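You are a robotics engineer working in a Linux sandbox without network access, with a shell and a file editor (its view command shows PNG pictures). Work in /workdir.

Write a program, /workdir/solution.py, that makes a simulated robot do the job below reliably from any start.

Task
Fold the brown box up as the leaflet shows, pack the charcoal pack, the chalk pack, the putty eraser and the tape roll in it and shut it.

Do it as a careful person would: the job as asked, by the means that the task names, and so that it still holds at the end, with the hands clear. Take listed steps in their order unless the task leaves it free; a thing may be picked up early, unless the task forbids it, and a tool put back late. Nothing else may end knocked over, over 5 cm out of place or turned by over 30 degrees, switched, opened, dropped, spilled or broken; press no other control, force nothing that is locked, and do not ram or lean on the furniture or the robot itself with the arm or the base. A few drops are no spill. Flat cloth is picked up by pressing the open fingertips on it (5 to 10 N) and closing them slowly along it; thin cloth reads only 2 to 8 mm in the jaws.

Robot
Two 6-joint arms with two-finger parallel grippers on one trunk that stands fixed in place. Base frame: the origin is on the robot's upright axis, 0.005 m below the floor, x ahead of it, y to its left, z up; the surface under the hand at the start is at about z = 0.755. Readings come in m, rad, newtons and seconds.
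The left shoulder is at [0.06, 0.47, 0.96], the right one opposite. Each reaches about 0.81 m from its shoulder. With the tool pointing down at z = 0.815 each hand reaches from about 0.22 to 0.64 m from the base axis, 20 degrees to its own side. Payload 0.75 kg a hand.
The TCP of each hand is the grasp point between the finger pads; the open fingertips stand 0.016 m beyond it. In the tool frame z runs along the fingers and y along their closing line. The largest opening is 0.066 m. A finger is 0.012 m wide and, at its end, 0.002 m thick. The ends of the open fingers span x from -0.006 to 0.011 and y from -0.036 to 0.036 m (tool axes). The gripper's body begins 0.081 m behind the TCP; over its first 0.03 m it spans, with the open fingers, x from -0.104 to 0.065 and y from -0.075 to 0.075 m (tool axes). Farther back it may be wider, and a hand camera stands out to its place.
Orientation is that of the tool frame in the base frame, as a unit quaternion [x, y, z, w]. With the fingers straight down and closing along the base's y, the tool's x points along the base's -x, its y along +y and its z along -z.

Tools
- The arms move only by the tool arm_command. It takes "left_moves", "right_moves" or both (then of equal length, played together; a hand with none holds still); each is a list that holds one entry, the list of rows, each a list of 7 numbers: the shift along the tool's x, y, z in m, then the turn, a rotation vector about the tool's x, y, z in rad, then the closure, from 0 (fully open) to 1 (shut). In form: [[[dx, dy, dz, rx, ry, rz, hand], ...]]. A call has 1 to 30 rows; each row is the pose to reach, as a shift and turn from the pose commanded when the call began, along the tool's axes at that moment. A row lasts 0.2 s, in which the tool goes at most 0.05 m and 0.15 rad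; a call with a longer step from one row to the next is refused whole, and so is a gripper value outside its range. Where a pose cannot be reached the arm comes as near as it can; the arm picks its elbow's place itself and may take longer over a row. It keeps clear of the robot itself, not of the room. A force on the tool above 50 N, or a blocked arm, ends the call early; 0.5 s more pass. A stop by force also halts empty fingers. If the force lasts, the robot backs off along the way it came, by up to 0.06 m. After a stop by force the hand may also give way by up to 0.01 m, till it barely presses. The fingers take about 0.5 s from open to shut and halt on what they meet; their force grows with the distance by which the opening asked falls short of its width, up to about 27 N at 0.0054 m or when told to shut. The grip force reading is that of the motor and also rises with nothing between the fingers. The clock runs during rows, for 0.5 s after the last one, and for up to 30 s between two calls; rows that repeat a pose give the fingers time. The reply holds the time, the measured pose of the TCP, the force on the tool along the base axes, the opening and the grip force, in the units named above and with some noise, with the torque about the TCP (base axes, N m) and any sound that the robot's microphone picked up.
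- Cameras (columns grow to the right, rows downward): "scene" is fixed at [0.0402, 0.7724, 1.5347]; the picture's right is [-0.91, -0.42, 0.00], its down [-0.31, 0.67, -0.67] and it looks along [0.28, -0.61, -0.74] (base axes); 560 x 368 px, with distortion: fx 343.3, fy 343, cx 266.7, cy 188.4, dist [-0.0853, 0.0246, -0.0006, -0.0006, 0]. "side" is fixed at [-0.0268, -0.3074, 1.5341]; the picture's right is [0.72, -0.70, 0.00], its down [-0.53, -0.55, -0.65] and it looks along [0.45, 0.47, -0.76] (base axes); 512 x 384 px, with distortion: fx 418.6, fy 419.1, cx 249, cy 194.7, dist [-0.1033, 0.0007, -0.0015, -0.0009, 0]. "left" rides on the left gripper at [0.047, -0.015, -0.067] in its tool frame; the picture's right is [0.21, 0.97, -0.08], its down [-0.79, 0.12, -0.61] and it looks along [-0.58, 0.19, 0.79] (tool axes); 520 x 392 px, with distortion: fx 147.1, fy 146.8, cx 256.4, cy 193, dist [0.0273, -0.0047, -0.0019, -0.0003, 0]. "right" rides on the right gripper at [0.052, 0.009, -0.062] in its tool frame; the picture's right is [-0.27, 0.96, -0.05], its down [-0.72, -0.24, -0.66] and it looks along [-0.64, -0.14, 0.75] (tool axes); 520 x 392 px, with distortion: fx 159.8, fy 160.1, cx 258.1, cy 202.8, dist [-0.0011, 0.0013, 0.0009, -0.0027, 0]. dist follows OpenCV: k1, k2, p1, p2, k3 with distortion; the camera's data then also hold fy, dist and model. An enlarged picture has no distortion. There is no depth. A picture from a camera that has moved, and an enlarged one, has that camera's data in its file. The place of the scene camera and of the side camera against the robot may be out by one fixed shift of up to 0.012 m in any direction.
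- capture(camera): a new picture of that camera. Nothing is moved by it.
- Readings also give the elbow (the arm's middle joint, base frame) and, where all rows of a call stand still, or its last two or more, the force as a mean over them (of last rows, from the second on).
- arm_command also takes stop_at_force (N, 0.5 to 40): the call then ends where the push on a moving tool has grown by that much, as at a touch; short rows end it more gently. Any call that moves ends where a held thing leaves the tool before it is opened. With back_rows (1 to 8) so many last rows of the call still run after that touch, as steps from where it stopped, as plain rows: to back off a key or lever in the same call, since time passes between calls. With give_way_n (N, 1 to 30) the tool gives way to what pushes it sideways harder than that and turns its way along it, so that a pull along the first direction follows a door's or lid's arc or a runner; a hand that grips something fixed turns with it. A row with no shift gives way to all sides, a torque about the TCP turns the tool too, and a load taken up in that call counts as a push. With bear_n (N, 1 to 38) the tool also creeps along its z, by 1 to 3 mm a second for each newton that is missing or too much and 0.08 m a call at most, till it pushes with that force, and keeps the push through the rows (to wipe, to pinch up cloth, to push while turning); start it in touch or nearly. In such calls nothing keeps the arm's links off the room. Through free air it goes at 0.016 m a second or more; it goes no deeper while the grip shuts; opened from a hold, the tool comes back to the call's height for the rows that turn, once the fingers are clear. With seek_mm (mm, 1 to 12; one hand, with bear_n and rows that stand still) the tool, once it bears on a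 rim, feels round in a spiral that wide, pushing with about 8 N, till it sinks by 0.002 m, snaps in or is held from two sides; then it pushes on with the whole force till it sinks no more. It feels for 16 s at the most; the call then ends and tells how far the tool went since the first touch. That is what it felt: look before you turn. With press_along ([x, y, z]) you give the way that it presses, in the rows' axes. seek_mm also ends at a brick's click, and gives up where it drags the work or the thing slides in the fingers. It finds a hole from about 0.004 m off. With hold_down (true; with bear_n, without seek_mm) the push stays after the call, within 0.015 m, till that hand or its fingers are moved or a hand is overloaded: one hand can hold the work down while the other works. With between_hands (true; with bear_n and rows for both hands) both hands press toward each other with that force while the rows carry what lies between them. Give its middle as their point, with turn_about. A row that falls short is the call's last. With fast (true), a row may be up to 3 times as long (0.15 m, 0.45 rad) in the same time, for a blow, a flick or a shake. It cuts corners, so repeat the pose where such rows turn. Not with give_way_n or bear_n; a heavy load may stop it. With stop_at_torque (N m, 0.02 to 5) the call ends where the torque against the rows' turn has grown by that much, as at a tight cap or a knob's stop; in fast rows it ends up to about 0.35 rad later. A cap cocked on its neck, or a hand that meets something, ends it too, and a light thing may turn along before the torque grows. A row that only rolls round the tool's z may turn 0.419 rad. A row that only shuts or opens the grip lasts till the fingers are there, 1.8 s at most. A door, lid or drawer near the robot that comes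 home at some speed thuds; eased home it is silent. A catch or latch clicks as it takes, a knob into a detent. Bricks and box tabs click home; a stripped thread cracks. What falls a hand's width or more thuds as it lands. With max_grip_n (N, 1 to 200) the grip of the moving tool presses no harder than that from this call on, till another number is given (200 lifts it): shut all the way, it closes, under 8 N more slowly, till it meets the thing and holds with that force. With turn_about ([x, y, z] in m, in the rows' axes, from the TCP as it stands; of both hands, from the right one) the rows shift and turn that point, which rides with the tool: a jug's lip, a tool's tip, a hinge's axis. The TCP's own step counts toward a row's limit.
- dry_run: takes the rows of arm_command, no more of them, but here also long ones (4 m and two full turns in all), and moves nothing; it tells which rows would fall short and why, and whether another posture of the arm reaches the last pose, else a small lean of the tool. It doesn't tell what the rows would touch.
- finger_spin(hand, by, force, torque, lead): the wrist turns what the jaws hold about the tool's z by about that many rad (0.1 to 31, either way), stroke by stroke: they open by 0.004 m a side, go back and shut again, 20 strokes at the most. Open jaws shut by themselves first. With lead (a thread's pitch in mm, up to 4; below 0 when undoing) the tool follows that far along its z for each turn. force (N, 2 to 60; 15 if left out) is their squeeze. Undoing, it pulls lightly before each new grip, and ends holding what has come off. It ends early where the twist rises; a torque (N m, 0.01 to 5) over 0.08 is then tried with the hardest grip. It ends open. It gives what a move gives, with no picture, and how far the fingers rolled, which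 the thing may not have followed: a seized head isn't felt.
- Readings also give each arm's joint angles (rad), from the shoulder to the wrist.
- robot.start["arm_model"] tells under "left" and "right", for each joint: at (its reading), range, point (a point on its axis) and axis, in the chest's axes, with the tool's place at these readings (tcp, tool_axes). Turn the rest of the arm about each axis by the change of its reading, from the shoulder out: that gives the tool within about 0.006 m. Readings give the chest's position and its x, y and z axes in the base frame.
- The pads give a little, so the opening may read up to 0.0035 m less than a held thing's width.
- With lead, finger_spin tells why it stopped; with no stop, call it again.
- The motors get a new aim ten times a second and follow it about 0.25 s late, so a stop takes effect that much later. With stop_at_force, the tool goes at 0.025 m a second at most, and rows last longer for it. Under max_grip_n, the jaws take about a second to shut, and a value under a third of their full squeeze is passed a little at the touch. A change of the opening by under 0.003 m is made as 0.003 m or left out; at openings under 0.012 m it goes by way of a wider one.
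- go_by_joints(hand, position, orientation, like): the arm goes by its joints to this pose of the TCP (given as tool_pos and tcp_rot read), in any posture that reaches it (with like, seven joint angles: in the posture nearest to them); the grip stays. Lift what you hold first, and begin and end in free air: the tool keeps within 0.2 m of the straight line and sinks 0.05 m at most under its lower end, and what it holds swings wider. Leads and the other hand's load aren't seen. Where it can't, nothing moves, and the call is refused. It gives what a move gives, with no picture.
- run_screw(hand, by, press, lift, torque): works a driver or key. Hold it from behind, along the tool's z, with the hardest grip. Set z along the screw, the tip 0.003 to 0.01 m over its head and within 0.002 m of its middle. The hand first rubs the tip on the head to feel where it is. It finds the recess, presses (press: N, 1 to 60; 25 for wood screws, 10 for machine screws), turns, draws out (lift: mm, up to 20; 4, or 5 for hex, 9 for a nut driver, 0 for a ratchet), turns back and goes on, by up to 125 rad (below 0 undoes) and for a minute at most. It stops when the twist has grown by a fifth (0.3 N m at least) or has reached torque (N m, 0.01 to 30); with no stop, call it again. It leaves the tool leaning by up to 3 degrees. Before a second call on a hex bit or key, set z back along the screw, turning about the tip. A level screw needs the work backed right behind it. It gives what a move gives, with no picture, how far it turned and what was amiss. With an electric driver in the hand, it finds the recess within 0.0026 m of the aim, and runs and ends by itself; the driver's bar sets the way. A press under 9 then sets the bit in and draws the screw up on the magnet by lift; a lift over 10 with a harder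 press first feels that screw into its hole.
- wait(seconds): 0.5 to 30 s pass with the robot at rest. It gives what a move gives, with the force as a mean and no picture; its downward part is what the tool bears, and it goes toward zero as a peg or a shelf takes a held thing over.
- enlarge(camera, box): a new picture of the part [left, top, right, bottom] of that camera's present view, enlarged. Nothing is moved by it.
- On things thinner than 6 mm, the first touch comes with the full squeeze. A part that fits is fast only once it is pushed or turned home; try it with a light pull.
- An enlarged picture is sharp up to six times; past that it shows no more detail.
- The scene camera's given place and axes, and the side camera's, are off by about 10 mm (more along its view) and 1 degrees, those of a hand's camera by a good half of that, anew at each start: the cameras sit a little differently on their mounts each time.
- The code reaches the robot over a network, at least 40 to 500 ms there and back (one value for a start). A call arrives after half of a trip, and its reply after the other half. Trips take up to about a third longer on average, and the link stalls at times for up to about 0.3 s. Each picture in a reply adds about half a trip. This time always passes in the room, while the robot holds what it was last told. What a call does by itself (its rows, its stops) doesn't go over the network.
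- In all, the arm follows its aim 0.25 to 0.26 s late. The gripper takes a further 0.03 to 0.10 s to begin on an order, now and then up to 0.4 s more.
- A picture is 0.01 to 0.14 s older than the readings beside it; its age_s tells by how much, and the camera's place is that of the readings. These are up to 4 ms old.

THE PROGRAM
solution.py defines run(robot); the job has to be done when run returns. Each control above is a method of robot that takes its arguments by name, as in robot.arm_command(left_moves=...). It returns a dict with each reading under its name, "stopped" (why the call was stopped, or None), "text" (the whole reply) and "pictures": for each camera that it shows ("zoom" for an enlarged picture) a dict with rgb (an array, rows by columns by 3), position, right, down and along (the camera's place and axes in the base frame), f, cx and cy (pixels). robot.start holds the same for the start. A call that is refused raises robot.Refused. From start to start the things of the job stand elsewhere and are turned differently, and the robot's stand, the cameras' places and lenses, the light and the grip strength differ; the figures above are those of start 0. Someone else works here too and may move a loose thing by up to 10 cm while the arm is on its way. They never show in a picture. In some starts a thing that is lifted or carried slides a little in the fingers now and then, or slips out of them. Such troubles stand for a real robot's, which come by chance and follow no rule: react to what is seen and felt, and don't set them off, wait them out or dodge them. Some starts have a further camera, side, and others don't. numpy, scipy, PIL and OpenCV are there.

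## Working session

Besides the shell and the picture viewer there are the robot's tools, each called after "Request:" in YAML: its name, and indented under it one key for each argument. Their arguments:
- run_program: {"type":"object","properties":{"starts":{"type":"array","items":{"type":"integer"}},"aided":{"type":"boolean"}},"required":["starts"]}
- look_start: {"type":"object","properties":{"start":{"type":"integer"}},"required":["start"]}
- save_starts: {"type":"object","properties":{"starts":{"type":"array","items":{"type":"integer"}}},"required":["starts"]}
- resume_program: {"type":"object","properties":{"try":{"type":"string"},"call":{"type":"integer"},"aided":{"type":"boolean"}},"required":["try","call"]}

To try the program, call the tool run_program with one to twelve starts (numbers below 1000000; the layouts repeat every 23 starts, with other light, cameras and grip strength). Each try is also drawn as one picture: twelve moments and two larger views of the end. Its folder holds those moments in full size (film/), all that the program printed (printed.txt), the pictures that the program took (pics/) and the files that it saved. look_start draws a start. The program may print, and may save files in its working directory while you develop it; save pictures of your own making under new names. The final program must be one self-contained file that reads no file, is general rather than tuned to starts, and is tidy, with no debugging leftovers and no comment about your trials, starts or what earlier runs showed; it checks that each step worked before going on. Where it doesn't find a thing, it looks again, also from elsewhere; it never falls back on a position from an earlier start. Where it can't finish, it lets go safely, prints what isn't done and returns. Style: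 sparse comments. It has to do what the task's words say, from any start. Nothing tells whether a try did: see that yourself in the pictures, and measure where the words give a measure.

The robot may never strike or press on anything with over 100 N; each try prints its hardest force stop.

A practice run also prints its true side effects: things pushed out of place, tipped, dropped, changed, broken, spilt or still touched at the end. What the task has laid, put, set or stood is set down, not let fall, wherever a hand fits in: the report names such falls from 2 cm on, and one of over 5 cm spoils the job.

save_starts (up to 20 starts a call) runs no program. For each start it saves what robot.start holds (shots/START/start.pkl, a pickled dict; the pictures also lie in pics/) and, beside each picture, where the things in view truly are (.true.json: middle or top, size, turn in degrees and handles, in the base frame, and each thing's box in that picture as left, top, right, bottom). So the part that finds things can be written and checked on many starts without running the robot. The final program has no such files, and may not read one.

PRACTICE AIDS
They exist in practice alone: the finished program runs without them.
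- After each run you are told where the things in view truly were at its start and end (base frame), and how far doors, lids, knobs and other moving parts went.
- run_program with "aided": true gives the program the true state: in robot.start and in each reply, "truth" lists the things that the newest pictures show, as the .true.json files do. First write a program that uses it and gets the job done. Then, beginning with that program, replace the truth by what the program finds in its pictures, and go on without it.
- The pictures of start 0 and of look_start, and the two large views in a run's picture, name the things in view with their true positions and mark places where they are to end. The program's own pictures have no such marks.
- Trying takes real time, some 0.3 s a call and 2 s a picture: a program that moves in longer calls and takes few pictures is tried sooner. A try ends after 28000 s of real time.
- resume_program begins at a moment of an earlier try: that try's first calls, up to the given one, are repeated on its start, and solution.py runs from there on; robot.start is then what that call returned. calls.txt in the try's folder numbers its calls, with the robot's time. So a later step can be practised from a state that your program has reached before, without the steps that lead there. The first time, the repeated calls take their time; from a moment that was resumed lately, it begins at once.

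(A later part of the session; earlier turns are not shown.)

Request:
run_program:
  starts: [20,21,22]

```text
start 20: the program ran to its end; ended at 2128 s after 927 calls; force stops 0; side effects: none; picture: runs/085_start20/film.png
truly, at the start (base frame, m): brown box middle [0.505, 0.205, 0.758], turned 20.0 degrees; charcoal pack middle [0.662, -0.156, 0.773], turned -84.0 degrees; brown box inside top [0.504, 0.206, 0.759], turned 20.0 degrees; chalk pack middle [0.601, -0.154, 0.772], turned 93.0 degrees; putty eraser middle [0.513, -0.141, 0.773], turned 14.0 degrees; tape roll middle [0.435, -0.096, 0.773], turned -49.0 degrees; brown box left side middle [0.397, 0.166, 0.758], turned to 0.0 degrees (shut 90.0, open 0.0); brown box left back ear middle [0.358, 0.278, 0.758], turned to 0.0 degrees (shut 90.0, open 0.0); brown box left front ear middle [0.438, 0.052, 0.758], turned to 0.0 degrees (shut 90.0, open 0.0); red drape middle [0.505, -0.328, 0.774], its own corners [[0.474, -0.311, 0.757], [0.424, -0.377, 0.773], [0.575, -0.391, 0.757], [0.533, -0.242, 0.757]], 28% lying open; brown box back wall middle [0.465, 0.317, 0.758], turned to -0.0 degrees (shut 90.0, open 0.0); narrow green board middle [0.554, -0.135, 0.76], turned -101.0 degrees; brown box front wall middle [0.545, 0.092, 0.758], turned to -0.0 degrees (shut 90.0, open 0.0); brown box left lid wing middle [0.327, 0.392, 0.758], turned to 0.0 degrees (shut 90.0, open 0.0); brown box wall top middle [0.554, 0.068, 0.758], turned to -0.0 degrees (shut 90.0, open 0.0); brown box inner wall middle [0.562, 0.044, 0.758], turned to 0.0 degrees (shut 90.0, open 0.0)
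truly, at the end (base frame, m): brown box middle [0.451, 0.061, 0.758], turned -3.0 degrees; charcoal pack middle [0.485, 0.095, 0.768], turned -96.0 degrees; brown box inside top [0.451, 0.063, 0.759], turned -3.0 degrees; chalk pack middle [0.422, 0.108, 0.768], turned 86.0 degrees; putty eraser middle [0.489, -0.001, 0.768], turned -4.0 degrees; tape roll middle [0.416, 0.018, 0.768], turned -3.0 degrees; brown box left back ear middle [0.39, 0.159, 0.78], turned to 89.4 degrees (shut 90.0, open 0.0); brown box back wall middle [0.456, 0.159, 0.78], turned to 87.4 degrees (shut 90.0, open 0.0); brown box left lid wing middle [0.366, 0.071, 0.782], turned to 96.6 degrees (shut 90.0, open 0.0); red drape middle [0.505, -0.328, 0.774], its own corners [[0.474, -0.311, 0.757], [0.424, -0.377, 0.773], [0.575, -0.391, 0.757], [0.533, -0.242, 0.757]], 28% lying open; brown box left side middle [0.359, 0.067, 0.78], turned to 89.5 degrees (shut 90.0, open 0.0); brown box lid middle [0.451, 0.068, 0.799], turned to 94.7 degrees (shut 90.0, open 0.0); brown box right back ear middle [0.522, 0.151, 0.78], turned to 89.4 degrees (shut 90.0, open 0.0); brown box left front ear middle [0.382, -0.028, 0.78], turned to 89.6 degrees (shut 90.0, open 0.0); brown box wall top middle [0.445, -0.032, 0.802], turned to 92.5 degrees (shut 90.0, open 0.0)
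truly, parts that move: brown box left side turns from 90 (shut) to 0 (open) degrees: 0 at the start, -0.3 to 136.9 on the way, 89.5 at the end; brown box left back ear turns from 90 (shut) to 0 (open) degrees: 0 at the start, -3.7 to 145.6 on the way, 89.4 at the end; brown box left front ear turns from 90 (shut) to 0 (open) degrees: 0 at the start, -3.5 to 149.3 on the way, 89.6 at the end; brown box back wall turns from 90 (shut) to 0 (open) degrees: -0 at the start, -1.7 to 90.5 on the way, 87.4 at the end; brown box front wall turns from 90 (shut) to 0 (open) degrees: -0 at the start, -3.4 to 90.6 on the way, 89.4 at the end; brown box left lid wing turns from 90 (shut) to 0 (open) degrees: 0 at the start, 0 to 162.2 on the way, 96.6 at the end; brown box wall top turns from 90 (shut) to 0 (open) degrees: -0 at the start, -0.1 to 94.1 on the way, 92.5 at the end; brown box inner wall turns from 90 (shut) to 0 (open) degrees: 0 at the start, 0 to 127.8 on the way, 86.6 at the end

start 21: the program ran to its end; ended at 2200 s after 959 calls; force stops 0; side effects: none; picture: runs/085_start21/film.png
truly, at the start (base frame, m): brown box middle [0.475, 0.168, 0.754], turned 14.0 degrees; charcoal pack middle [0.656, -0.211, 0.77], turned -120.0 degrees; brown box inside top [0.475, 0.17, 0.756], turned 14.0 degrees; chalk pack middle [0.563, -0.229, 0.769], turned 68.0 degrees; putty eraser middle [0.474, -0.268, 0.769], turned -52.0 degrees; tape roll middle [0.413, -0.238, 0.77], turned -159.0 degrees; brown box left side middle [0.365, 0.14, 0.754], turned to 0.0 degrees (shut 90.0, open 0.0); brown box left front ear middle [0.395, 0.022, 0.754], turned to -0.0 degrees (shut 90.0, open 0.0); brown box left back ear middle [0.336, 0.255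, 0.754], turned to 0.0 degrees (shut 90.0, open 0.0); narrow green board middle [0.528, -0.239, 0.757], turned -83.0 degrees; brown box front wall middle [0.505, 0.052, 0.754], turned to -0.0 degrees (shut 90.0, open 0.0); brown box wall top middle [0.511, 0.027, 0.754], turned to -0.0 degrees (shut 90.0, open 0.0); brown box inner wall middle [0.517, 0.003, 0.754], turned to 0.0 degrees (shut 90.0, open 0.0); red drape middle [0.507, -0.447, 0.771], its own corners [[0.475, -0.432, 0.753], [0.43, -0.502, 0.77], [0.584, -0.504, 0.753], [0.529, -0.359, 0.753]], 27% lying open; brown box back wall middle [0.446, 0.283, 0.754], turned to -0.0 degrees (shut 90.0, open 0.0); brown box left lid wing middle [0.316, 0.371, 0.754], turned to 0.0 degrees (shut 90.0, open 0.0)
truly, at the end (base frame, m): brown box middle [0.417, 0.007, 0.754], turned 1.0 degrees; charcoal pack middle [0.438, 0.039, 0.765], turned -88.0 degrees; brown box inside top [0.417, 0.008, 0.756], turned 1.0 degrees; chalk pack middle [0.377, 0.052, 0.765], turned 90.0 degrees; putty eraser middle [0.448, -0.05, 0.764], turned -178.0 degrees; tape roll middle [0.377, -0.045, 0.765], turned 148.0 degrees; brown box left back ear middle [0.349, 0.099, 0.777], turned to 89.4 degrees (shut 90.0, open 0.0); brown box left front ear middle [0.356, -0.088, 0.777], turned to 89.6 degrees (shut 90.0, open 0.0); brown box wall top middle [0.419, -0.087, 0.799], turned to 92.2 degrees (shut 90.0, open 0.0); brown box back wall middle [0.415, 0.104, 0.777], turned to 87.4 degrees (shut 90.0, open 0.0); brown box front wall middle [0.42, -0.09, 0.777], turned to 89.4 degrees (shut 90.0, open 0.0); brown box inner wall middle [0.419, -0.083, 0.777], turned to 86.9 degrees (shut 90.0, open 0.0); brown box lid flap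 middle [0.419, -0.079, 0.775], turned to 84.9 degrees (shut 90.0, open 0.0); red drape middle [0.507, -0.447, 0.771], its own corners [[0.475, -0.432, 0.753], [0.43, -0.502, 0.77], [0.584, -0.504, 0.753], [0.529, -0.359, 0.753]], 27% lying open; narrow green board middle [0.528, -0.239, 0.757], turned -83.0 degrees; brown box right back ear middle [0.482, 0.101, 0.777], turned to 89.4 degrees (shut 90.0, open 0.0)
truly, parts that move: brown box left side turns from 90 (shut) to 0 (open) degrees: 0 at the start, 0 to 136.5 on the way, 89.5 at the end; brown box left front ear turns from 90 (shut) to 0 (open) degrees: -0 at the start, -2.8 to 145.9 on the way, 89.6 at the end; brown box left back ear turns from 90 (shut) to 0 (open) degrees: 0 at the start, -2.9 to 146.9 on the way, 89.4 at the end; brown box front wall turns from 90 (shut) to 0 (open) degrees: -0 at the start, -2.1 to 90.8 on the way, 89.4 at the end; brown box wall top turns from 90 (shut) to 0 (open) degrees: -0 at the start, -0.1 to 93.8 on the way, 92.2 at the end; brown box inner wall turns from 90 (shut) to 0 (open) degrees: 0 at the start, 0 to 126.5 on the way, 86.9 at the end; brown box back wall turns from 90 (shut) to 0 (open) degrees: -0 at the start, -1.7 to 90.5 on the way, 87.4 at the end; brown box left lid wing turns from 90 (shut) to 0 (open) degrees: 0 at the start, -0.6 to 163.8 on the way, 97.6 at the end

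start 22: the program ran to its end; ended at 1872 s after 791 calls; force stops 0; side effects: none; picture: runs/085_start22/film.png
truly, at the start (base frame, m): brown box middle [0.406, 0.082, 0.743], turned 16.0 degrees; charcoal pack middle [0.578, -0.165, 0.759], turned 116.0 degrees; brown box inside top [0.405, 0.083, 0.744], turned 16.0 degrees; chalk pack middle [0.486, -0.169, 0.758], turned -164.0 degrees; putty eraser middle [0.409, -0.193, 0.758], turned 110.0 degrees; tape roll middle [0.332, -0.205, 0.758], turned -75.0 degrees; narrow green board middle [0.455, -0.191, 0.745], turned -78.0 degrees; brown box left side middle [0.296, 0.051, 0.743], turned to 0.0 degrees (shut 90.0, open 0.0); brown box back wall middle [0.373, 0.196, 0.743], turned to -0.0 degrees (shut 90.0, open 0.0); brown box left back ear middle [0.264, 0.165, 0.743], turned to 0.0 degrees (shut 90.0, open 0.0); red drape middle [0.435, -0.427, 0.76], its own corners [[0.4, -0.413, 0.742], [0.36, -0.486, 0.758], [0.517, -0.483, 0.742], [0.448, -0.335, 0.742]], 29% lying open; brown box front wall middle [0.438, -0.033, 0.743], turned to -0.0 degrees (shut 90.0, open 0.0); brown box left front ear middle [0.329, -0.067, 0.743], turned to -0.0 degrees (shut 90.0, open 0.0); brown box inner wall middle [0.452, -0.083, 0.743], turned to 0.0 degrees (shut 90.0, open 0.0); brown box right side middle [0.516, 0.112, 0.743], turned to 0.0 degrees (shut 90.0, open 0.0); brown box wall top middle [0.445, -0.058, 0.743], turned to 0.0 degrees (shut 90.0, open 0.0)
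truly, at the end (base frame, m): brown box middle [0.39, 0.01, 0.743], turned 2.0 degrees; charcoal pack middle [0.364, 0.073, 0.754], turned -177.0 degrees; brown box inside top [0.39, 0.012, 0.744], turned 2.0 degrees; chalk pack middle [0.42, -0.02, 0.754], turned 92.0 degrees; putty eraser middle [0.347, 0.019, 0.753], turned 2.0 degrees; tape roll middle [0.352, -0.036, 0.754], turned -115.0 degrees; brown box left back ear middle [0.321, 0.102, 0.766], turned to 89.4 degrees (shut 90.0, open 0.0); brown box wall top middle [0.393, -0.083, 0.788], turned to 92.3 degrees (shut 90.0, open 0.0); brown box left front ear middle [0.33, -0.085, 0.766], turned to 89.6 degrees (shut 90.0, open 0.0); brown box back wall middle [0.387, 0.108, 0.766], turned to 87.4 degrees (shut 90.0, open 0.0); red drape middle [0.435, -0.427, 0.76], its own corners [[0.4, -0.413, 0.742], [0.36, -0.486, 0.758], [0.517, -0.483, 0.742], [0.448, -0.335, 0.742]], 29% lying open; brown box front wall middle [0.393, -0.087, 0.766], turned to 89.4 degrees (shut 90.0, open 0.0); narrow green board middle [0.455, -0.191, 0.745], turned -78.0 degrees; brown box inner wall middle [0.393, -0.079, 0.766], turned to 86.8 degrees (shut 90.0, open 0.0); brown box lid flap middle [0.392, -0.075, 0.763], turned to 84.9 degrees (shut 90.0, open 0.0); brown box right back ear middle [0.453, 0.106, 0.766], turned to 89.4 degrees (shut 90.0, open 0.0)
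truly, parts that move: brown box left side turns from 90 (shut) to 0 (open) degrees: 0 at the start, 0 to 136.7 on the way, 89.6 at the end; brown box back wall turns from 90 (shut) to 0 (open) degrees: -0 at the start, -2.1 to 90.5 on the way, 87.4 at the end; brown box left back ear turns from 90 (shut) to 0 (open) degrees: 0 at the start, -3.4 to 145.1 on the way, 89.4 at the end; brown box front wall turns from 90 (shut) to 0 (open) degrees: -0 at the start, -1.9 to 90.9 on the way, 89.4 at the end; brown box left front ear turns from 90 (shut) to 0 (open) degrees: -0 at the start, -3.2 to 146.6 on the way, 89.6 at the end; brown box inner wall turns from 90 (shut) to 0 (open) degrees: 0 at the start, 0 to 123.9 on the way, 86.8 at the end; brown box right side turns from 90 (shut) to 0 (open) degrees: 0 at the start, 0 to 137.7 on the way, 89.6 at the end; brown box wall top turns from 90 (shut) to 0 (open) degrees: 0 at the start, -0.1 to 93.9 on the way, 92.3 at the end
```

```bash
cd /workdir; tail runs/085_*/printed.txt
```

```text
==> runs/085_start20/printed.txt <==

==> runs/085_start21/printed.txt <==

==> runs/085_start22/printed.txt <==
```

View /workdir/runs/085_start22/film.png

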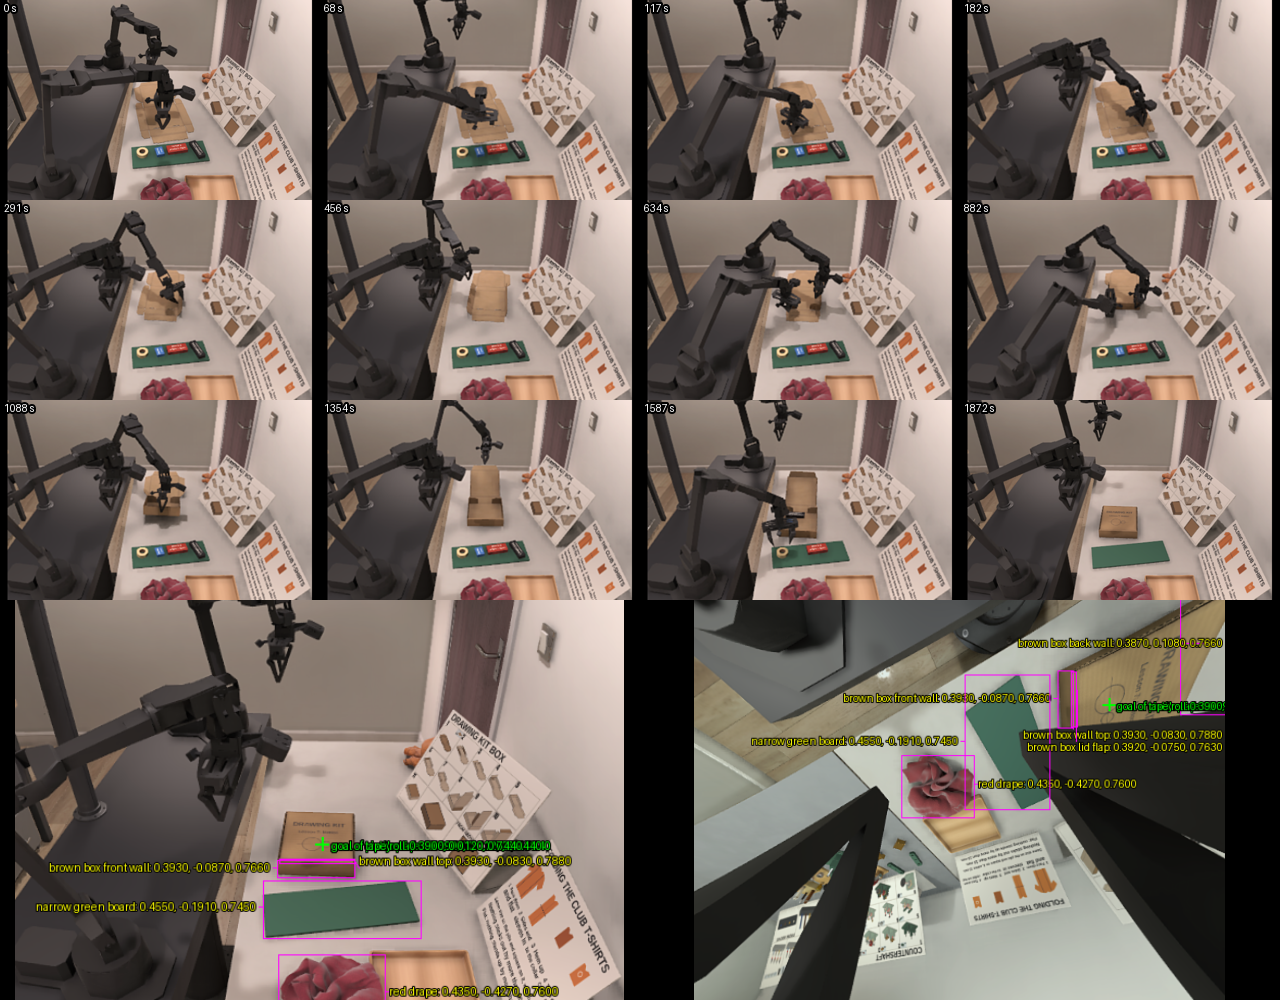

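Request:
run_program:
  starts: [115,129,133,116,119,125,122,131]

```text
start 115: the program ran to its end; ended at 1915 s after 766 calls; force stops 0; side effects: none; picture: runs/086_start115/film.png
truly, at the start (base frame, m): brown box middle [0.468, 0.219, 0.756], turned 13.0 degrees; charcoal pack middle [0.326, -0.111, 0.771], turned 107.0 degrees; brown box inside top [0.468, 0.221, 0.758], turned 13.0 degrees; chalk pack middle [0.409, -0.101, 0.771], turned 160.0 degrees; putty eraser middle [0.484, -0.08, 0.771], turned 111.0 degrees; tape roll middle [0.576, -0.013, 0.771], turned -128.0 degrees; brown box left side middle [0.357, 0.193, 0.756], turned to 0.0 degrees (shut 90.0, open 0.0); brown box left back ear middle [0.33, 0.308, 0.756], turned to 0.0 degrees (shut 90.0, open 0.0); brown box back wall middle [0.44, 0.335, 0.756], turned to -0.0 degrees (shut 90.0, open 0.0); brown box front wall middle [0.496, 0.103, 0.756], turned to -0.0 degrees (shut 90.0, open 0.0); brown box left front ear middle [0.386, 0.074, 0.756], turned to -0.0 degrees (shut 90.0, open 0.0); brown box right side middle [0.579, 0.246, 0.756], turned to 0.0 degrees (shut 90.0, open 0.0); brown box wall top middle [0.502, 0.078, 0.756], turned to -0.0 degrees (shut 90.0, open 0.0); brown box right back ear middle [0.551, 0.361, 0.756], turned to 0.0 degrees (shut 90.0, open 0.0); brown box inner wall middle [0.508, 0.053, 0.756], turned to 0.0 degrees (shut 90.0, open 0.0); brown box left lid wing middle [0.311, 0.425, 0.756], turned to 0.0 degrees (shut 90.0, open 0.0)
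truly, at the end (base frame, m): brown box middle [0.384, 0.111, 0.756], turned 0.0 degrees; charcoal pack middle [0.358, 0.172, 0.766], turned 0.0 degrees; brown box inside top [0.384, 0.112, 0.758], turned 0.0 degrees; putty eraser middle [0.405, 0.05, 0.766], turned -180.0 degrees; tape roll middle [0.426, 0.111, 0.767], turned -48.0 degrees; brown box left back ear middle [0.318, 0.204, 0.779], turned to 89.4 degrees (shut 90.0, open 0.0); brown box back wall middle [0.384, 0.208, 0.779], turned to 87.4 degrees (shut 90.0, open 0.0); red drape middle [0.419, -0.323, 0.773], its own corners [[0.386, -0.309, 0.755], [0.342, -0.379, 0.772], [0.495, -0.379, 0.755], [0.438, -0.234, 0.755]], 28% lying open; brown box left lid wing middle [0.299, 0.115, 0.78], turned to 96.8 degrees (shut 90.0, open 0.0); brown box left side middle [0.293, 0.11, 0.779], turned to 89.6 degrees (shut 90.0, open 0.0); brown box lid middle [0.384, 0.118, 0.798], turned to 94.7 degrees (shut 90.0, open 0.0); brown box right back ear middle [0.45, 0.204, 0.779], turned to 89.4 degrees (shut 90.0, open 0.0); brown box right lid wing middle [0.469, 0.116, 0.78], turned to 96.4 degrees (shut 90.0, open 0.0); brown box wall top middle [0.385, 0.017, 0.801], turned to 92.3 degrees (shut 90.0, open 0.0); brown box right side middle [0.476, 0.111, 0.779], turned to 89.6 degrees (shut 90.0, open 0.0); brown box left front ear middle [0.322, 0.017, 0.779], turned to 89.6 degrees (shut 90.0, open 0.0)
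truly, parts that move: brown box left side turns from 90 (shut) to 0 (open) degrees: 0 at the start, 0 to 137.4 on the way, 89.6 at the end; brown box left back ear turns from 90 (shut) to 0 (open) degrees: 0 at the start, -4.4 to 146.1 on the way, 89.4 at the end; brown box back wall turns from 90 (shut) to 0 (open) degrees: -0 at the start, -1 to 90.5 on the way, 87.4 at the end; brown box front wall turns from 90 (shut) to 0 (open) degrees: -0 at the start, -2.6 to 90.7 on the way, 89.4 at the end; brown box left front ear turns from 90 (shut) to 0 (open) degrees: -0 at the start, -4.2 to 145.3 on the way, 89.6 at the end; brown box right side turns from 90 (shut) to 0 (open) degrees: 0 at the start, 0 to 137.6 on the way, 89.6 at the end; brown box wall top turns from 90 (shut) to 0 (open) degrees: -0 at the start, -0 to 93.9 on the way, 92.3 at the end; brown box right back ear turns from 90 (shut) to 0 (open) degrees: 0 at the start, -4.7 to 145.4 on the way, 89.4 at the end

start 129: the program ran to its end; ended at 2150 s after 937 calls; force stops 0; side effects: none; picture: runs/086_start129/film.png
truly, at the start (base frame, m): brown box middle [0.458, 0.309, 0.76], turned 6.0 degrees; charcoal pack middle [0.603, 0.051, 0.776], turned 127.0 degrees; brown box inside top [0.458, 0.311, 0.761], turned 6.0 degrees; chalk pack middle [0.525, 0.007, 0.775], turned -67.0 degrees; putty eraser middle [0.442, 0.005, 0.774], turned 129.0 degrees; tape roll middle [0.386, -0.041, 0.775], turned -3.0 degrees; brown box left side middle [0.345, 0.296, 0.76], turned to 0.0 degrees (shut 90.0, open 0.0); brown box left front ear middle [0.359, 0.175, 0.76], turned to -0.0 degrees (shut 90.0, open 0.0); brown box front wall middle [0.472, 0.19, 0.76], turned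 to -0.0 degrees (shut 90.0, open 0.0); narrow green board middle [0.499, 0.011, 0.762], turned -70.0 degrees; brown box wall top middle [0.474, 0.165, 0.76], turned to -0.0 degrees (shut 90.0, open 0.0); brown box inner wall middle [0.477, 0.139, 0.76], turned to 0.0 degrees (shut 90.0, open 0.0); brown box left back ear middle [0.332, 0.414, 0.76], turned to 0.0 degrees (shut 90.0, open 0.0); brown box back wall middle [0.445, 0.427, 0.76], turned to -0.0 degrees (shut 90.0, open 0.0); brown box right side middle [0.572, 0.322, 0.76], turned to 0.0 degrees (shut 90.0, open 0.0); brown box right front ear middle [0.585, 0.201, 0.76], turned to -0.0 degrees (shut 90.0, open 0.0)
truly, at the end (base frame, m): brown box middle [0.387, 0.178, 0.76], turned 8.0 degrees; charcoal pack middle [0.399, 0.242, 0.771], turned 175.0 degrees; brown box inside top [0.386, 0.18, 0.761], turned 8.0 degrees; chalk pack middle [0.423, 0.153, 0.77], turned -81.0 degrees; putty eraser middle [0.356, 0.114, 0.769], turned 8.0 degrees; tape roll middle [0.349, 0.171, 0.77], turned -116.0 degrees; brown box left back ear middle [0.308, 0.262, 0.782], turned to 89.4 degrees (shut 90.0, open 0.0); brown box back wall middle [0.373, 0.275, 0.782], turned to 87.4 degrees (shut 90.0, open 0.0); brown box lid middle [0.386, 0.185, 0.801], turned to 94.7 degrees (shut 90.0, open 0.0); brown box left lid wing middle [0.302, 0.171, 0.784], turned to 97.0 degrees (shut 90.0, open 0.0); brown box left side middle [0.296, 0.165, 0.782], turned to 89.6 degrees (shut 90.0, open 0.0); brown box right back ear middle [0.439, 0.28, 0.782], turned to 89.4 degrees (shut 90.0, open 0.0); brown box wall top middle [0.4, 0.086, 0.805], turned to 92.2 degrees (shut 90.0, open 0.0); brown box right lid wing middle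 [0.47, 0.195, 0.784], turned to 97.7 degrees (shut 90.0, open 0.0); brown box left front ear middle [0.337, 0.077, 0.782], turned to 89.6 degrees (shut 90.0, open 0.0); brown box right side middle [0.477, 0.191, 0.782], turned to 89.6 degrees (shut 90.0, open 0.0)
truly, parts that move: brown box left side turns from 90 (shut) to 0 (open) degrees: 0 at the start, 0 to 137.5 on the way, 89.6 at the end; brown box left front ear turns from 90 (shut) to 0 (open) degrees: -0 at the start, -3.9 to 144.7 on the way, 89.6 at the end; brown box front wall turns from 90 (shut) to 0 (open) degrees: -0 at the start, -2.1 to 90.7 on the way, 89.4 at the end; brown box wall top turns from 90 (shut) to 0 (open) degrees: -0 at the start, -0.1 to 93.8 on the way, 92.2 at the end; brown box inner wall turns from 90 (shut) to 0 (open) degrees: 0 at the start, 0 to 131.4 on the way, 86.9 at the end; brown box left back ear turns from 90 (shut) to 0 (open) degrees: 0 at the start, -4 to 144.2 on the way, 89.4 at the end; brown box back wall turns from 90 (shut) to 0 (open) degrees: -0 at the start, -1.3 to 90.5 on the way, 87.4 at the end; brown box right side turns from 90 (shut) to 0 (open) degrees: 0 at the start, 0 to 136.8 on the way, 89.6 at the end

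start 133: the program ran to its end; ended at 3072 s after 1124 calls; force stops 0; side effects: none; picture: runs/086_start133/film.png
truly, at the start (base frame, m): brown box middle [0.385, 0.099, 0.756], turned 10.0 degrees; charcoal pack middle [0.605, -0.207, 0.771], turned -79.0 degrees; brown box inside top [0.385, 0.101, 0.757], turned 10.0 degrees; chalk pack middle [0.511, -0.203, 0.771], turned 92.0 degrees; putty eraser middle [0.449, -0.174, 0.77], turned -79.0 degrees; tape roll middle [0.375, -0.206, 0.772], turned -131.0 degrees; brown box left side middle [0.273, 0.079, 0.756], turned to 0.0 degrees (shut 90.0, open 0.0); brown box front wall middle [0.407, -0.018, 0.756], turned to -0.0 degrees (shut 90.0, open 0.0); brown box back wall middle [0.364, 0.217, 0.756], turned to -0.0 degrees (shut 90.0, open 0.0); brown box left front ear middle [0.295, -0.041, 0.756], turned to -0.0 degrees (shut 90.0, open 0.0); brown box left back ear middle [0.252, 0.196, 0.756], turned to 0.0 degrees (shut 90.0, open 0.0); brown box wall top middle [0.411, -0.044, 0.756], turned to -0.0 degrees (shut 90.0, open 0.0); brown box right side middle [0.498, 0.12, 0.756], turned to 0.0 degrees (shut 90.0, open 0.0); brown box inner wall middle [0.416, -0.069, 0.756], turned to 0.0 degrees (shut 90.0, open 0.0); brown box right front ear middle [0.519, 0.0, 0.756], turned to -0.0 degrees (shut 90.0, open 0.0); brown box right back ear middle [0.476, 0.236, 0.756], turned to 0.0 degrees (shut 90.0, open 0.0)
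truly, at the end (base frame, m): brown box middle [0.385, 0.007, 0.756], turned 0.0 degrees; charcoal pack middle [0.406, 0.037, 0.766], turned -90.0 degrees; brown box inside top [0.385, 0.009, 0.757], turned 0.0 degrees; chalk pack middle [0.345, 0.048, 0.766], turned 90.0 degrees; putty eraser middle [0.426, -0.054, 0.765], turned -180.0 degrees; tape roll middle [0.347, -0.035, 0.767], turned -114.0 degrees; brown box left back ear middle [0.318, 0.1, 0.779], turned to 89.4 degrees (shut 90.0, open 0.0); brown box wall top middle [0.385, -0.087, 0.801], turned to 92.2 degrees (shut 90.0, open 0.0); brown box left front ear middle [0.322, -0.087, 0.779], turned to 89.6 degrees (shut 90.0, open 0.0); brown box back wall middle [0.384, 0.105, 0.779], turned to 87.4 degrees (shut 90.0, open 0.0); brown box front wall middle [0.385, -0.09, 0.779], turned to 89.4 degrees (shut 90.0, open 0.0); brown box inner wall middle [0.385, -0.083, 0.779], turned to 86.9 degrees (shut 90.0, open 0.0); brown box lid flap middle [0.385, -0.078, 0.776], turned to 84.9 degrees (shut 90.0, open 0.0); brown box right back ear middle [0.45, 0.101, 0.778], turned to 89.4 degrees (shut 90.0, open 0.0); narrow green board middle [0.493, -0.196, 0.758], turned -92.0 degrees; brown box right front ear middle [0.448, -0.086, 0.779], turned to 89.6 degrees (shut 90.0, open 0.0)
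truly, parts that move: brown box left side turns from 90 (shut) to 0 (open) degrees: 0 at the start, 0 to 136.6 on the way, 89.6 at the end; brown box front wall turns from 90 (shut) to 0 (open) degrees: -0 at the start, -1.8 to 90.6 on the way, 89.4 at the end; brown box back wall turns from 90 (shut) to 0 (open) degrees: -0 at the start, -6.2 to 90.5 on the way, 87.4 at the end; brown box left front ear turns from 90 (shut) to 0 (open) degrees: -0 at the start, -2.6 to 147.2 on the way, 89.6 at the end; brown box left back ear turns from 90 (shut) to 0 (open) degrees: 0 at the start, -2.7 to 145.9 on the way, 89.4 at the end; brown box wall top turns from 90 (shut) to 0 (open) degrees: -0 at the start, -0.8 to 93.8 on the way, 92.2 at the end; brown box right side turns from 90 (shut) to 0 (open) degrees: 0 at the start, 0 to 137 on the way, 89.6 at the end; brown box inner wall turns from 90 (shut) to 0 (open) degrees: 0 at the start, 0 to 128.9 on the way, 86.9 at the end

start 116: the program ran to its end; ended at 1716 s after 741 calls; force stops 0; side effects: none; picture: runs/086_start116/film.png
truly, at the start (base frame, m): brown box middle [0.39, 0.204, 0.743], turned -23.0 degrees; charcoal pack middle [0.594, -0.037, 0.758], turned -93.0 degrees; brown box inside top [0.391, 0.206, 0.745], turned -23.0 degrees; chalk pack middle [0.522, -0.057, 0.758], turned -110.0 degrees; putty eraser middle [0.447, -0.046, 0.759], turned 168.0 degrees; tape roll middle [0.366, -0.045, 0.759], turned 157.0 degrees; brown box left side middle [0.285, 0.249, 0.743], turned to 0.0 degrees (shut 90.0, open 0.0); brown box front wall middle [0.344, 0.095, 0.743], turned to -0.0 degrees (shut 90.0, open 0.0); brown box back wall middle [0.437, 0.314, 0.743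], turned to -0.0 degrees (shut 90.0, open 0.0); brown box left front ear middle [0.238, 0.137, 0.743], turned to -0.0 degrees (shut 90.0, open 0.0); brown box wall top middle [0.333, 0.071, 0.743], turned to 0.0 degrees (shut 90.0, open 0.0); brown box right side middle [0.495, 0.16, 0.743], turned to 0.0 degrees (shut 90.0, open 0.0); brown box left back ear middle [0.332, 0.358, 0.743], turned to 0.0 degrees (shut 90.0, open 0.0); brown box inner wall middle [0.323, 0.048, 0.743], turned to 0.0 degrees (shut 90.0, open 0.0); brown box right front ear middle [0.447, 0.048, 0.743], turned to -0.0 degrees (shut 90.0, open 0.0); brown box right back ear middle [0.542, 0.269, 0.743], turned to 0.0 degrees (shut 90.0, open 0.0)
truly, at the end (base frame, m): brown box middle [0.397, 0.108, 0.743], turned 7.0 degrees; charcoal pack middle [0.441, 0.097, 0.753], turned -83.0 degrees; brown box inside top [0.397, 0.11, 0.745], turned 7.0 degrees; chalk pack middle [0.369, 0.1, 0.753], turned -171.0 degrees; putty eraser middle [0.374, 0.046, 0.754], turned -173.0 degrees; tape roll middle [0.362, 0.155, 0.754], turned 165.0 degrees; brown box left back ear middle [0.32, 0.193, 0.766], turned to 89.4 degrees (shut 90.0, open 0.0); brown box back wall middle [0.385, 0.205, 0.766], turned to 87.4 degrees (shut 90.0, open 0.0); brown box lid middle [0.396, 0.115, 0.785], turned to 94.7 degrees (shut 90.0, open 0.0); brown box left lid wing middle [0.312, 0.103, 0.767], turned to 96.6 degrees (shut 90.0, open 0.0); brown box left side middle [0.306, 0.097, 0.766], turned to 89.6 degrees (shut 90.0, open 0.0); red drape middle [0.464, -0.298, 0.76], its own corners [[0.43, -0.287, 0.742], [0.393, -0.362, 0.759], [0.545, -0.347, 0.742], [0.474, -0.208, 0.742]], 28% lying open; brown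 box right back ear middle [0.452, 0.209, 0.766], turned to 89.4 degrees (shut 90.0, open 0.0); brown box right lid wing middle [0.481, 0.123, 0.767], turned to 96.5 degrees (shut 90.0, open 0.0); brown box right side middle [0.488, 0.119, 0.766], turned to 89.6 degrees (shut 90.0, open 0.0)
truly, parts that move: brown box left side turns from 90 (shut) to 0 (open) degrees: 0 at the start, -0.5 to 136.8 on the way, 89.6 at the end; brown box front wall turns from 90 (shut) to 0 (open) degrees: -0 at the start, -2.4 to 90.7 on the way, 89.4 at the end; brown box back wall turns from 90 (shut) to 0 (open) degrees: -0 at the start, -2 to 90.5 on the way, 87.4 at the end; brown box left front ear turns from 90 (shut) to 0 (open) degrees: -0 at the start, -3.4 to 146.8 on the way, 89.6 at the end; brown box wall top turns from 90 (shut) to 0 (open) degrees: 0 at the start, -0.1 to 93.8 on the way, 92.3 at the end; brown box right side turns from 90 (shut) to 0 (open) degrees: 0 at the start, 0 to 137.4 on the way, 89.6 at the end; brown box left back ear turns from 90 (shut) to 0 (open) degrees: 0 at the start, -3.5 to 145.5 on the way, 89.4 at the end; brown box inner wall turns from 90 (shut) to 0 (open) degrees: 0 at the start, 0 to 125.4 on the way, 86.8 at the end

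start 119: the program ran to its end; ended at 2119 s after 870 calls; force stops 0; side effects: none; picture: runs/086_start119/film.png
truly, at the start (base frame, m): brown box middle [0.434, 0.131, 0.757], turned -9.0 degrees; charcoal pack middle [0.55, -0.155, 0.773], turned -117.0 degrees; brown box inside top [0.434, 0.133, 0.758], turned -9.0 degrees; chalk pack middle [0.491, -0.142, 0.773], turned 78.0 degrees; putty eraser middle [0.386, -0.139, 0.772], turned -176.0 degrees; tape roll middle [0.318, -0.17, 0.773], turned -174.0 degrees; brown box left front ear middle [0.303, 0.028, 0.757], turned to -0.0 degrees (shut 90.0, open 0.0); brown box left side middle [0.321, 0.148, 0.757], turned to 0.0 degrees (shut 90.0, open 0.0); brown box front wall middle [0.416, 0.013, 0.757], turned to -0.0 degrees (shut 90.0, open 0.0); brown box wall top middle [0.412, -0.012, 0.757], turned to -0.0 degrees (shut 90.0, open 0.0); brown box inner wall middle [0.408, -0.037, 0.757], turned to 0.0 degrees (shut 90.0, open 0.0); brown box left back ear middle [0.339, 0.266, 0.757], turned to 0.0 degrees (shut 90.0, open 0.0); brown box right front ear middle [0.529, -0.006, 0.757], turned to -0.0 degrees (shut 90.0, open 0.0); brown box right side middle [0.547, 0.114, 0.757], turned to 0.0 degrees (shut 90.0, open 0.0); brown box back wall middle [0.452, 0.249, 0.757], turned to -0.0 degrees (shut 90.0, open 0.0); narrow green board middle [0.435, -0.157, 0.759], turned -91.0 degrees
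truly, at the end (base frame, m): brown box middle [0.387, 0.012, 0.757], turned 2.0 degrees; charcoal pack middle [0.362, 0.064, 0.768], turned -163.0 degrees; brown box inside top [0.386, 0.014, 0.758], turned 2.0 degrees; chalk pack middle [0.417, 0.025, 0.768], turned 17.0 degrees; putty eraser middle [0.429, -0.033, 0.767], turned -72.0 degrees; tape roll middle [0.349, -0.035, 0.768], turned 135.0 degrees; brown box left lid wing middle [0.292, 0.243, 0.787], turned to 96.5 degrees (shut 90.0, open 0.0); brown box lid flap middle [0.373, 0.346, 0.792], turned to 52.8 degrees (shut 90.0, open 0.0); brown box lid middle [0.377, 0.245, 0.77], turned to -3.3 degrees (shut 90.0, open 0.0); red drape middle [0.413, -0.403, 0.774], its own corners [[0.381, -0.388, 0.756], [0.335, -0.456, 0.773], [0.487, -0.462, 0.756], [0.436, -0.315, 0.756]], 28% lying open; brown box right lid wing middle [0.462, 0.25, 0.787], turned to 96.8 degrees (shut 90.0, open 0.0); brown box left back ear middle [0.317, 0.105, 0.78], turned to 86.1 degrees (shut 90.0, open 0.0); brown box wall top middle [0.39, -0.081, 0.802], turned to 92.2 degrees (shut 90.0, open 0.0); brown box left front ear middle [0.327, -0.083, 0.78], turned to 89.6 degrees (shut 90.0, open 0.0); brown box back wall middle [0.382, 0.131, 0.76], turned to 7.6 degrees (shut 90.0, open 0.0); brown box front wall middle [0.39, -0.084, 0.78], turned to 89.4 degrees (shut 90.0, open 0.0)
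truly, parts that move: brown box left front ear turns from 90 (shut) to 0 (open) degrees: -0 at the start, -3.9 to 145.3 on the way, 89.6 at the end; brown box left side turns from 90 (shut) to 0 (open) degrees: 0 at the start, 0 to 137.2 on the way, 89.6 at the end; brown box front wall turns from 90 (shut) to 0 (open) degrees: -0 at the start, -2 to 90.7 on the way, 89.4 at the end; brown box wall top turns from 90 (shut) to 0 (open) degrees: -0 at the start, -0.1 to 93.8 on the way, 92.2 at the end; brown box inner wall turns from 90 (shut) to 0 (open) degrees: 0 at the start, 0 to 131.6 on the way, 86.9 at the end; brown box left back ear turns from 90 (shut) to 0 (open) degrees: 0 at the start, -4.1 to 145.8 on the way, 86.1 at the end; brown box right front ear turns from 90 (shut) to 0 (open) degrees: -0 at the start, -5.2 to 146.2 on the way, 89.6 at the end; brown box right side turns from 90 (shut) to 0 (open) degrees: 0 at the start, 0 to 138.1 on the way, 89.6 at the end

start 125: the program ran to its end; ended at 1976 s after 873 calls; force stops 0; side effects: none; picture: runs/086_start125/film.png
truly, at the start (base frame, m): brown box middle [0.443, 0.124, 0.75], turned 9.0 degrees; charcoal pack middle [0.662, -0.15, 0.767], turned -78.0 degrees; brown box inside top [0.443, 0.126, 0.752], turned 9.0 degrees; chalk pack middle [0.593, -0.188, 0.766], turned 59.0 degrees; putty eraser middle [0.522, -0.178, 0.766], turned -23.0 degrees; tape roll middle [0.456, -0.196, 0.766], turned 80.0 degrees; brown box left side middle [0.33, 0.105, 0.75], turned to -0.0 degrees (shut 90.0, open 0.0); brown box left back ear middle [0.311, 0.222, 0.75], turned to 0.0 degrees (shut 90.0, open 0.0); brown box left front ear middle [0.35, -0.015, 0.75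], turned to -0.0 degrees (shut 90.0, open 0.0); brown box back wall middle [0.423, 0.242, 0.75], turned to -0.0 degrees (shut 90.0, open 0.0); brown box inner wall middle [0.471, -0.044, 0.75], turned to 0.0 degrees (shut 90.0, open 0.0); brown box front wall middle [0.462, 0.006, 0.75], turned to -0.0 degrees (shut 90.0, open 0.0); brown box wall top middle [0.467, -0.019, 0.75], turned to 0.0 degrees (shut 90.0, open 0.0); brown box left lid wing middle [0.301, 0.34, 0.75], turned to 0.0 degrees (shut 90.0, open 0.0); brown box right side middle [0.556, 0.143, 0.75], turned to 0.0 degrees (shut 90.0, open 0.0); narrow green board middle [0.562, -0.183, 0.753], turned -78.0 degrees
truly, at the end (base frame, m): brown box middle [0.449, 0.023, 0.75], turned 7.0 degrees; charcoal pack middle [0.491, 0.052, 0.762], turned -70.0 degrees; brown box inside top [0.449, 0.025, 0.752], turned 7.0 degrees; chalk pack middle [0.454, -0.004, 0.761], turned 112.0 degrees; putty eraser middle [0.407, -0.034, 0.761], turned 111.0 degrees; tape roll middle [0.404, 0.071, 0.761], turned -104.0 degrees; brown box left back ear middle [0.373, 0.108, 0.773], turned to 89.4 degrees (shut 90.0, open 0.0); brown box back wall middle [0.438, 0.12, 0.773], turned to 87.4 degrees (shut 90.0, open 0.0); brown box left front ear middle [0.398, -0.077, 0.773], turned to 89.6 degrees (shut 90.0, open 0.0); brown box wall top middle [0.46, -0.07, 0.795], turned to 92.3 degrees (shut 90.0, open 0.0); brown box front wall middle [0.461, -0.073, 0.773], turned to 89.4 degrees (shut 90.0, open 0.0); brown box right back ear middle [0.504, 0.124, 0.773], turned to 89.4 degrees (shut 90.0, open 0.0); brown box left lid wing middle [0.364, 0.018, 0.775], turned to 96.9 degrees (shut 90.0, open 0.0); brown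 box inner wall middle [0.46, -0.066, 0.773], turned to 86.8 degrees (shut 90.0, open 0.0)
truly, parts that move: brown box left side turns from 90 (shut) to 0 (open) degrees: -0 at the start, -0 to 136.9 on the way, 89.6 at the end; brown box left back ear turns from 90 (shut) to 0 (open) degrees: 0 at the start, -3.3 to 146.1 on the way, 89.4 at the end; brown box left front ear turns from 90 (shut) to 0 (open) degrees: -0 at the start, -3.2 to 147.8 on the way, 89.6 at the end; brown box back wall turns from 90 (shut) to 0 (open) degrees: -0 at the start, -3 to 90.5 on the way, 87.4 at the end; brown box inner wall turns from 90 (shut) to 0 (open) degrees: 0 at the start, 0 to 126.9 on the way, 86.8 at the end; brown box front wall turns from 90 (shut) to 0 (open) degrees: -0 at the start, -2.9 to 90.9 on the way, 89.4 at the end; brown box wall top turns from 90 (shut) to 0 (open) degrees: 0 at the start, -0.1 to 93.8 on the way, 92.3 at the end; brown box left lid wing turns from 90 (shut) to 0 (open) degrees: 0 at the start, 0 to 162.6 on the way, 96.9 at the end

start 122: the program ran to its end; ended at 1768 s after 791 calls; force stops 0; side effects: none; picture: runs/086_start122/film.png
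truly, at the start (base frame, m): brown box middle [0.491, 0.307, 0.761], turned 6.0 degrees; charcoal pack middle [0.591, -0.073, 0.777], turned -95.0 degrees; brown box inside top [0.491, 0.308, 0.763], turned 6.0 degrees; chalk pack middle [0.5, -0.068, 0.777], turned 83.0 degrees; putty eraser middle [0.44, -0.029, 0.776], turned 133.0 degrees; tape roll middle [0.34, -0.014, 0.777], turned -147.0 degrees; narrow green board middle [0.474, -0.05, 0.764], turned -99.0 degrees; brown box left front ear middle [0.389, 0.174, 0.761], turned to -0.0 degrees (shut 90.0, open 0.0); brown box left side middle [0.377, 0.295, 0.761], turned to 0.0 degrees (shut 90.0, open 0.0); red drape middle [0.44, -0.262, 0.778], its own corners [[0.409, -0.244, 0.76], [0.358, -0.309, 0.777], [0.511, -0.325, 0.76], [0.469, -0.176, 0.76]], 27% lying open; brown box front wall middle [0.503, 0.188, 0.761], turned to -0.0 degrees (shut 90.0, open 0.0); brown box inner wall middle [0.508, 0.137, 0.761], turned to 0.0 degrees (shut 90.0, open 0.0); brown box wall top middle [0.505, 0.162, 0.761], turned to -0.0 degrees (shut 90.0, open 0.0); brown box left back ear middle [0.365, 0.413, 0.761], turned to 0.0 degrees (shut 90.0, open 0.0); brown box back wall middle [0.479, 0.425, 0.761], turned to -0.0 degrees (shut 90.0, open 0.0); brown box right front ear middle [0.616, 0.197, 0.761], turned to -0.0 degrees (shut 90.0, open 0.0)
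truly, at the end (base frame, m): brown box middle [0.41, 0.147, 0.761], turned -1.0 degrees; charcoal pack middle [0.378, 0.127, 0.772], turned -91.0 degrees; brown box inside top [0.41, 0.148, 0.763], turned -1.0 degrees; chalk pack middle [0.432, 0.118, 0.772], turned 88.0 degrees; putty eraser middle [0.378, 0.212, 0.771], turned -1.0 degrees; tape roll middle [0.459, 0.199, 0.772], turned -154.0 degrees; brown box left back ear middle [0.345, 0.241, 0.784], turned to 89.4 degrees (shut 90.0, open 0.0); brown box left lid wing middle [0.325, 0.153, 0.785], turned to 96.4 degrees (shut 90.0, open 0.0); brown box back wall middle [0.412, 0.244, 0.784], turned to 87.4 degrees (shut 90.0, open 0.0); brown box left side middle [0.318, 0.148, 0.784], turned to 89.6 degrees (shut 90.0, open 0.0); brown box lid middle [0.41, 0.154, 0.803], turned to 94.7 degrees (shut 90.0, open 0.0); red drape middle [0.44, -0.262, 0.778], its own corners [[0.409, -0.244, 0.76], [0.358, -0.309, 0.777], [0.511, -0.325, 0.76], [0.469, -0.176, 0.76]], 27% lying open; brown box right back ear middle [0.478, 0.239, 0.784], turned to 89.4 degrees (shut 90.0, open 0.0); brown box left front ear middle [0.345, 0.054, 0.784], turned to 89.6 degrees (shut 90.0, open 0.0); brown box wall top middle [0.408, 0.053, 0.806], turned to 92.5 degrees (shut 90.0, open 0.0); brown box right lid wing middle [0.494, 0.15, 0.785], turned to 98.1 degrees (shut 90.0, open 0.0)
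truly, parts that move: brown box left front ear turns from 90 (shut) to 0 (open) degrees: -0 at the start, -2.1 to 147.2 on the way, 89.6 at the end; brown box left side turns from 90 (shut) to 0 (open) degrees: 0 at the start, 0 to 135.9 on the way, 89.6 at the end; brown box front wall turns from 90 (shut) to 0 (open) degrees: -0 at the start, -3 to 91.8 on the way, 89.4 at the end; brown box inner wall turns from 90 (shut) to 0 (open) degrees: 0 at the start, -0.2 to 125.6 on the way, 86.6 at the end; brown box wall top turns from 90 (shut) to 0 (open) degrees: -0 at the start, -0.3 to 94 on the way, 92.5 at the end; brown box left back ear turns from 90 (shut) to 0 (open) degrees: 0 at the start, -2.2 to 144.2 on the way, 89.4 at the end; brown box back wall turns from 90 (shut) to 0 (open) degrees: -0 at the start, -1.9 to 90.5 on the way, 87.4 at the end; brown box right front ear turns from 90 (shut) to 0 (open) degrees: -0 at the start, -0.9 to 145.6 on the way, 89.6 at the end

start 131: the program ran to its end; ended at 1983 s after 847 calls; force stops 0; side effects: none; picture: runs/086_start131/film.png
truly, at the start (base frame, m): brown box middle [0.429, 0.153, 0.749], turned 9.0 degrees; charcoal pack middle [0.561, -0.155, 0.765], turned -104.0 degrees; brown box inside top [0.429, 0.154, 0.751], turned 9.0 degrees; chalk pack middle [0.485, -0.154, 0.765], turned 106.0 degrees; putty eraser middle [0.421, -0.169, 0.765], turned -129.0 degrees; tape roll middle [0.331, -0.169, 0.766], turned 71.0 degrees; brown box left side middle [0.316, 0.135, 0.749], turned to 0.0 degrees (shut 90.0, open 0.0); brown box left front ear middle [0.335, 0.015, 0.749], turned to -0.0 degrees (shut 90.0, open 0.0); brown box front wall middle [0.448, 0.035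, 0.749], turned to -0.0 degrees (shut 90.0, open 0.0); brown box wall top middle [0.452, 0.009, 0.749], turned to 0.0 degrees (shut 90.0, open 0.0); brown box inner wall middle [0.456, -0.016, 0.749], turned to 0.0 degrees (shut 90.0, open 0.0); brown box left back ear middle [0.298, 0.252, 0.749], turned to 0.0 degrees (shut 90.0, open 0.0); brown box back wall middle [0.41, 0.27, 0.749], turned to -0.0 degrees (shut 90.0, open 0.0); brown box right side middle [0.542, 0.171, 0.749], turned to 0.0 degrees (shut 90.0, open 0.0); brown box right front ear middle [0.561, 0.05, 0.749], turned to -0.0 degrees (shut 90.0, open 0.0); narrow green board middle [0.446, -0.171, 0.752], turned -82.0 degrees
truly, at the end (base frame, m): brown box middle [0.391, 0.015, 0.749], turned 1.0 degrees; charcoal pack middle [0.385, 0.064, 0.759], turned -164.0 degrees; brown box inside top [0.391, 0.017, 0.751], turned 1.0 degrees; chalk pack middle [0.42, 0.023, 0.759], turned 16.0 degrees; putty eraser middle [0.432, -0.036, 0.76], turned -165.0 degrees; tape roll middle [0.35, -0.034, 0.761], turned 16.0 degrees; brown box left back ear middle [0.323, 0.108, 0.772], turned to 89.4 degrees (shut 90.0, open 0.0); red drape middle [0.455, -0.364, 0.766], its own corners [[0.422, -0.352, 0.748], [0.382, -0.424, 0.765], [0.533, -0.416, 0.748], [0.47, -0.274, 0.748]], 28% lying open; brown box back wall middle [0.389, 0.113, 0.772], turned to 87.4 degrees (shut 90.0, open 0.0); brown box wall top middle [0.392, -0.078, 0.794], turned to 92.1 degrees (shut 90.0, open 0.0); brown box left front ear middle [0.329, -0.079, 0.772], turned to 89.6 degrees (shut 90.0, open 0.0); narrow green board middle [0.446, -0.171, 0.752], turned -82.0 degrees; brown box front wall middle [0.392, -0.081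, 0.772], turned to 89.4 degrees (shut 90.0, open 0.0); brown box inner wall middle [0.392, -0.074, 0.772], turned to 87.0 degrees (shut 90.0, open 0.0); brown box lid flap middle [0.392, -0.07, 0.769], turned to 84.9 degrees (shut 90.0, open 0.0); brown box right back ear middle [0.456, 0.11, 0.772], turned to 89.4 degrees (shut 90.0, open 0.0)
truly, parts that move: brown box left side turns from 90 (shut) to 0 (open) degrees: 0 at the start, -0.1 to 136.2 on the way, 89.5 at the end; brown box left front ear turns from 90 (shut) to 0 (open) degrees: -0 at the start, -2.5 to 145.6 on the way, 89.6 at the end; brown box front wall turns from 90 (shut) to 0 (open) degrees: -0 at the start, -2.4 to 90.7 on the way, 89.4 at the end; brown box wall top turns from 90 (shut) to 0 (open) degrees: 0 at the start, -0.1 to 93.8 on the way, 92.1 at the end; brown box inner wall turns from 90 (shut) to 0 (open) degrees: 0 at the start, 0 to 124.7 on the way, 87 at the end; brown box left back ear turns from 90 (shut) to 0 (open) degrees: 0 at the start, -2.6 to 145.5 on the way, 89.4 at the end; brown box back wall turns from 90 (shut) to 0 (open) degrees: -0 at the start, -1.8 to 90.5 on the way, 87.4 at the end; brown box right side turns from 90 (shut) to 0 (open) degrees: 0 at the start, 0 to 136.7 on the way, 89.6 at the end
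```

```bash
cd /workdir; tail runs/086_*/printed.txt | grep -v '^$'
```

```text
==> runs/086_start115/printed.txt <==
==> runs/086_start116/printed.txt <==
==> runs/086_start119/printed.txt <==
==> runs/086_start122/printed.txt <==
==> runs/086_start125/printed.txt <==
==> runs/086_start129/printed.txt <==
==> runs/086_start131/printed.txt <==
==> runs/086_start133/printed.txt <==
```

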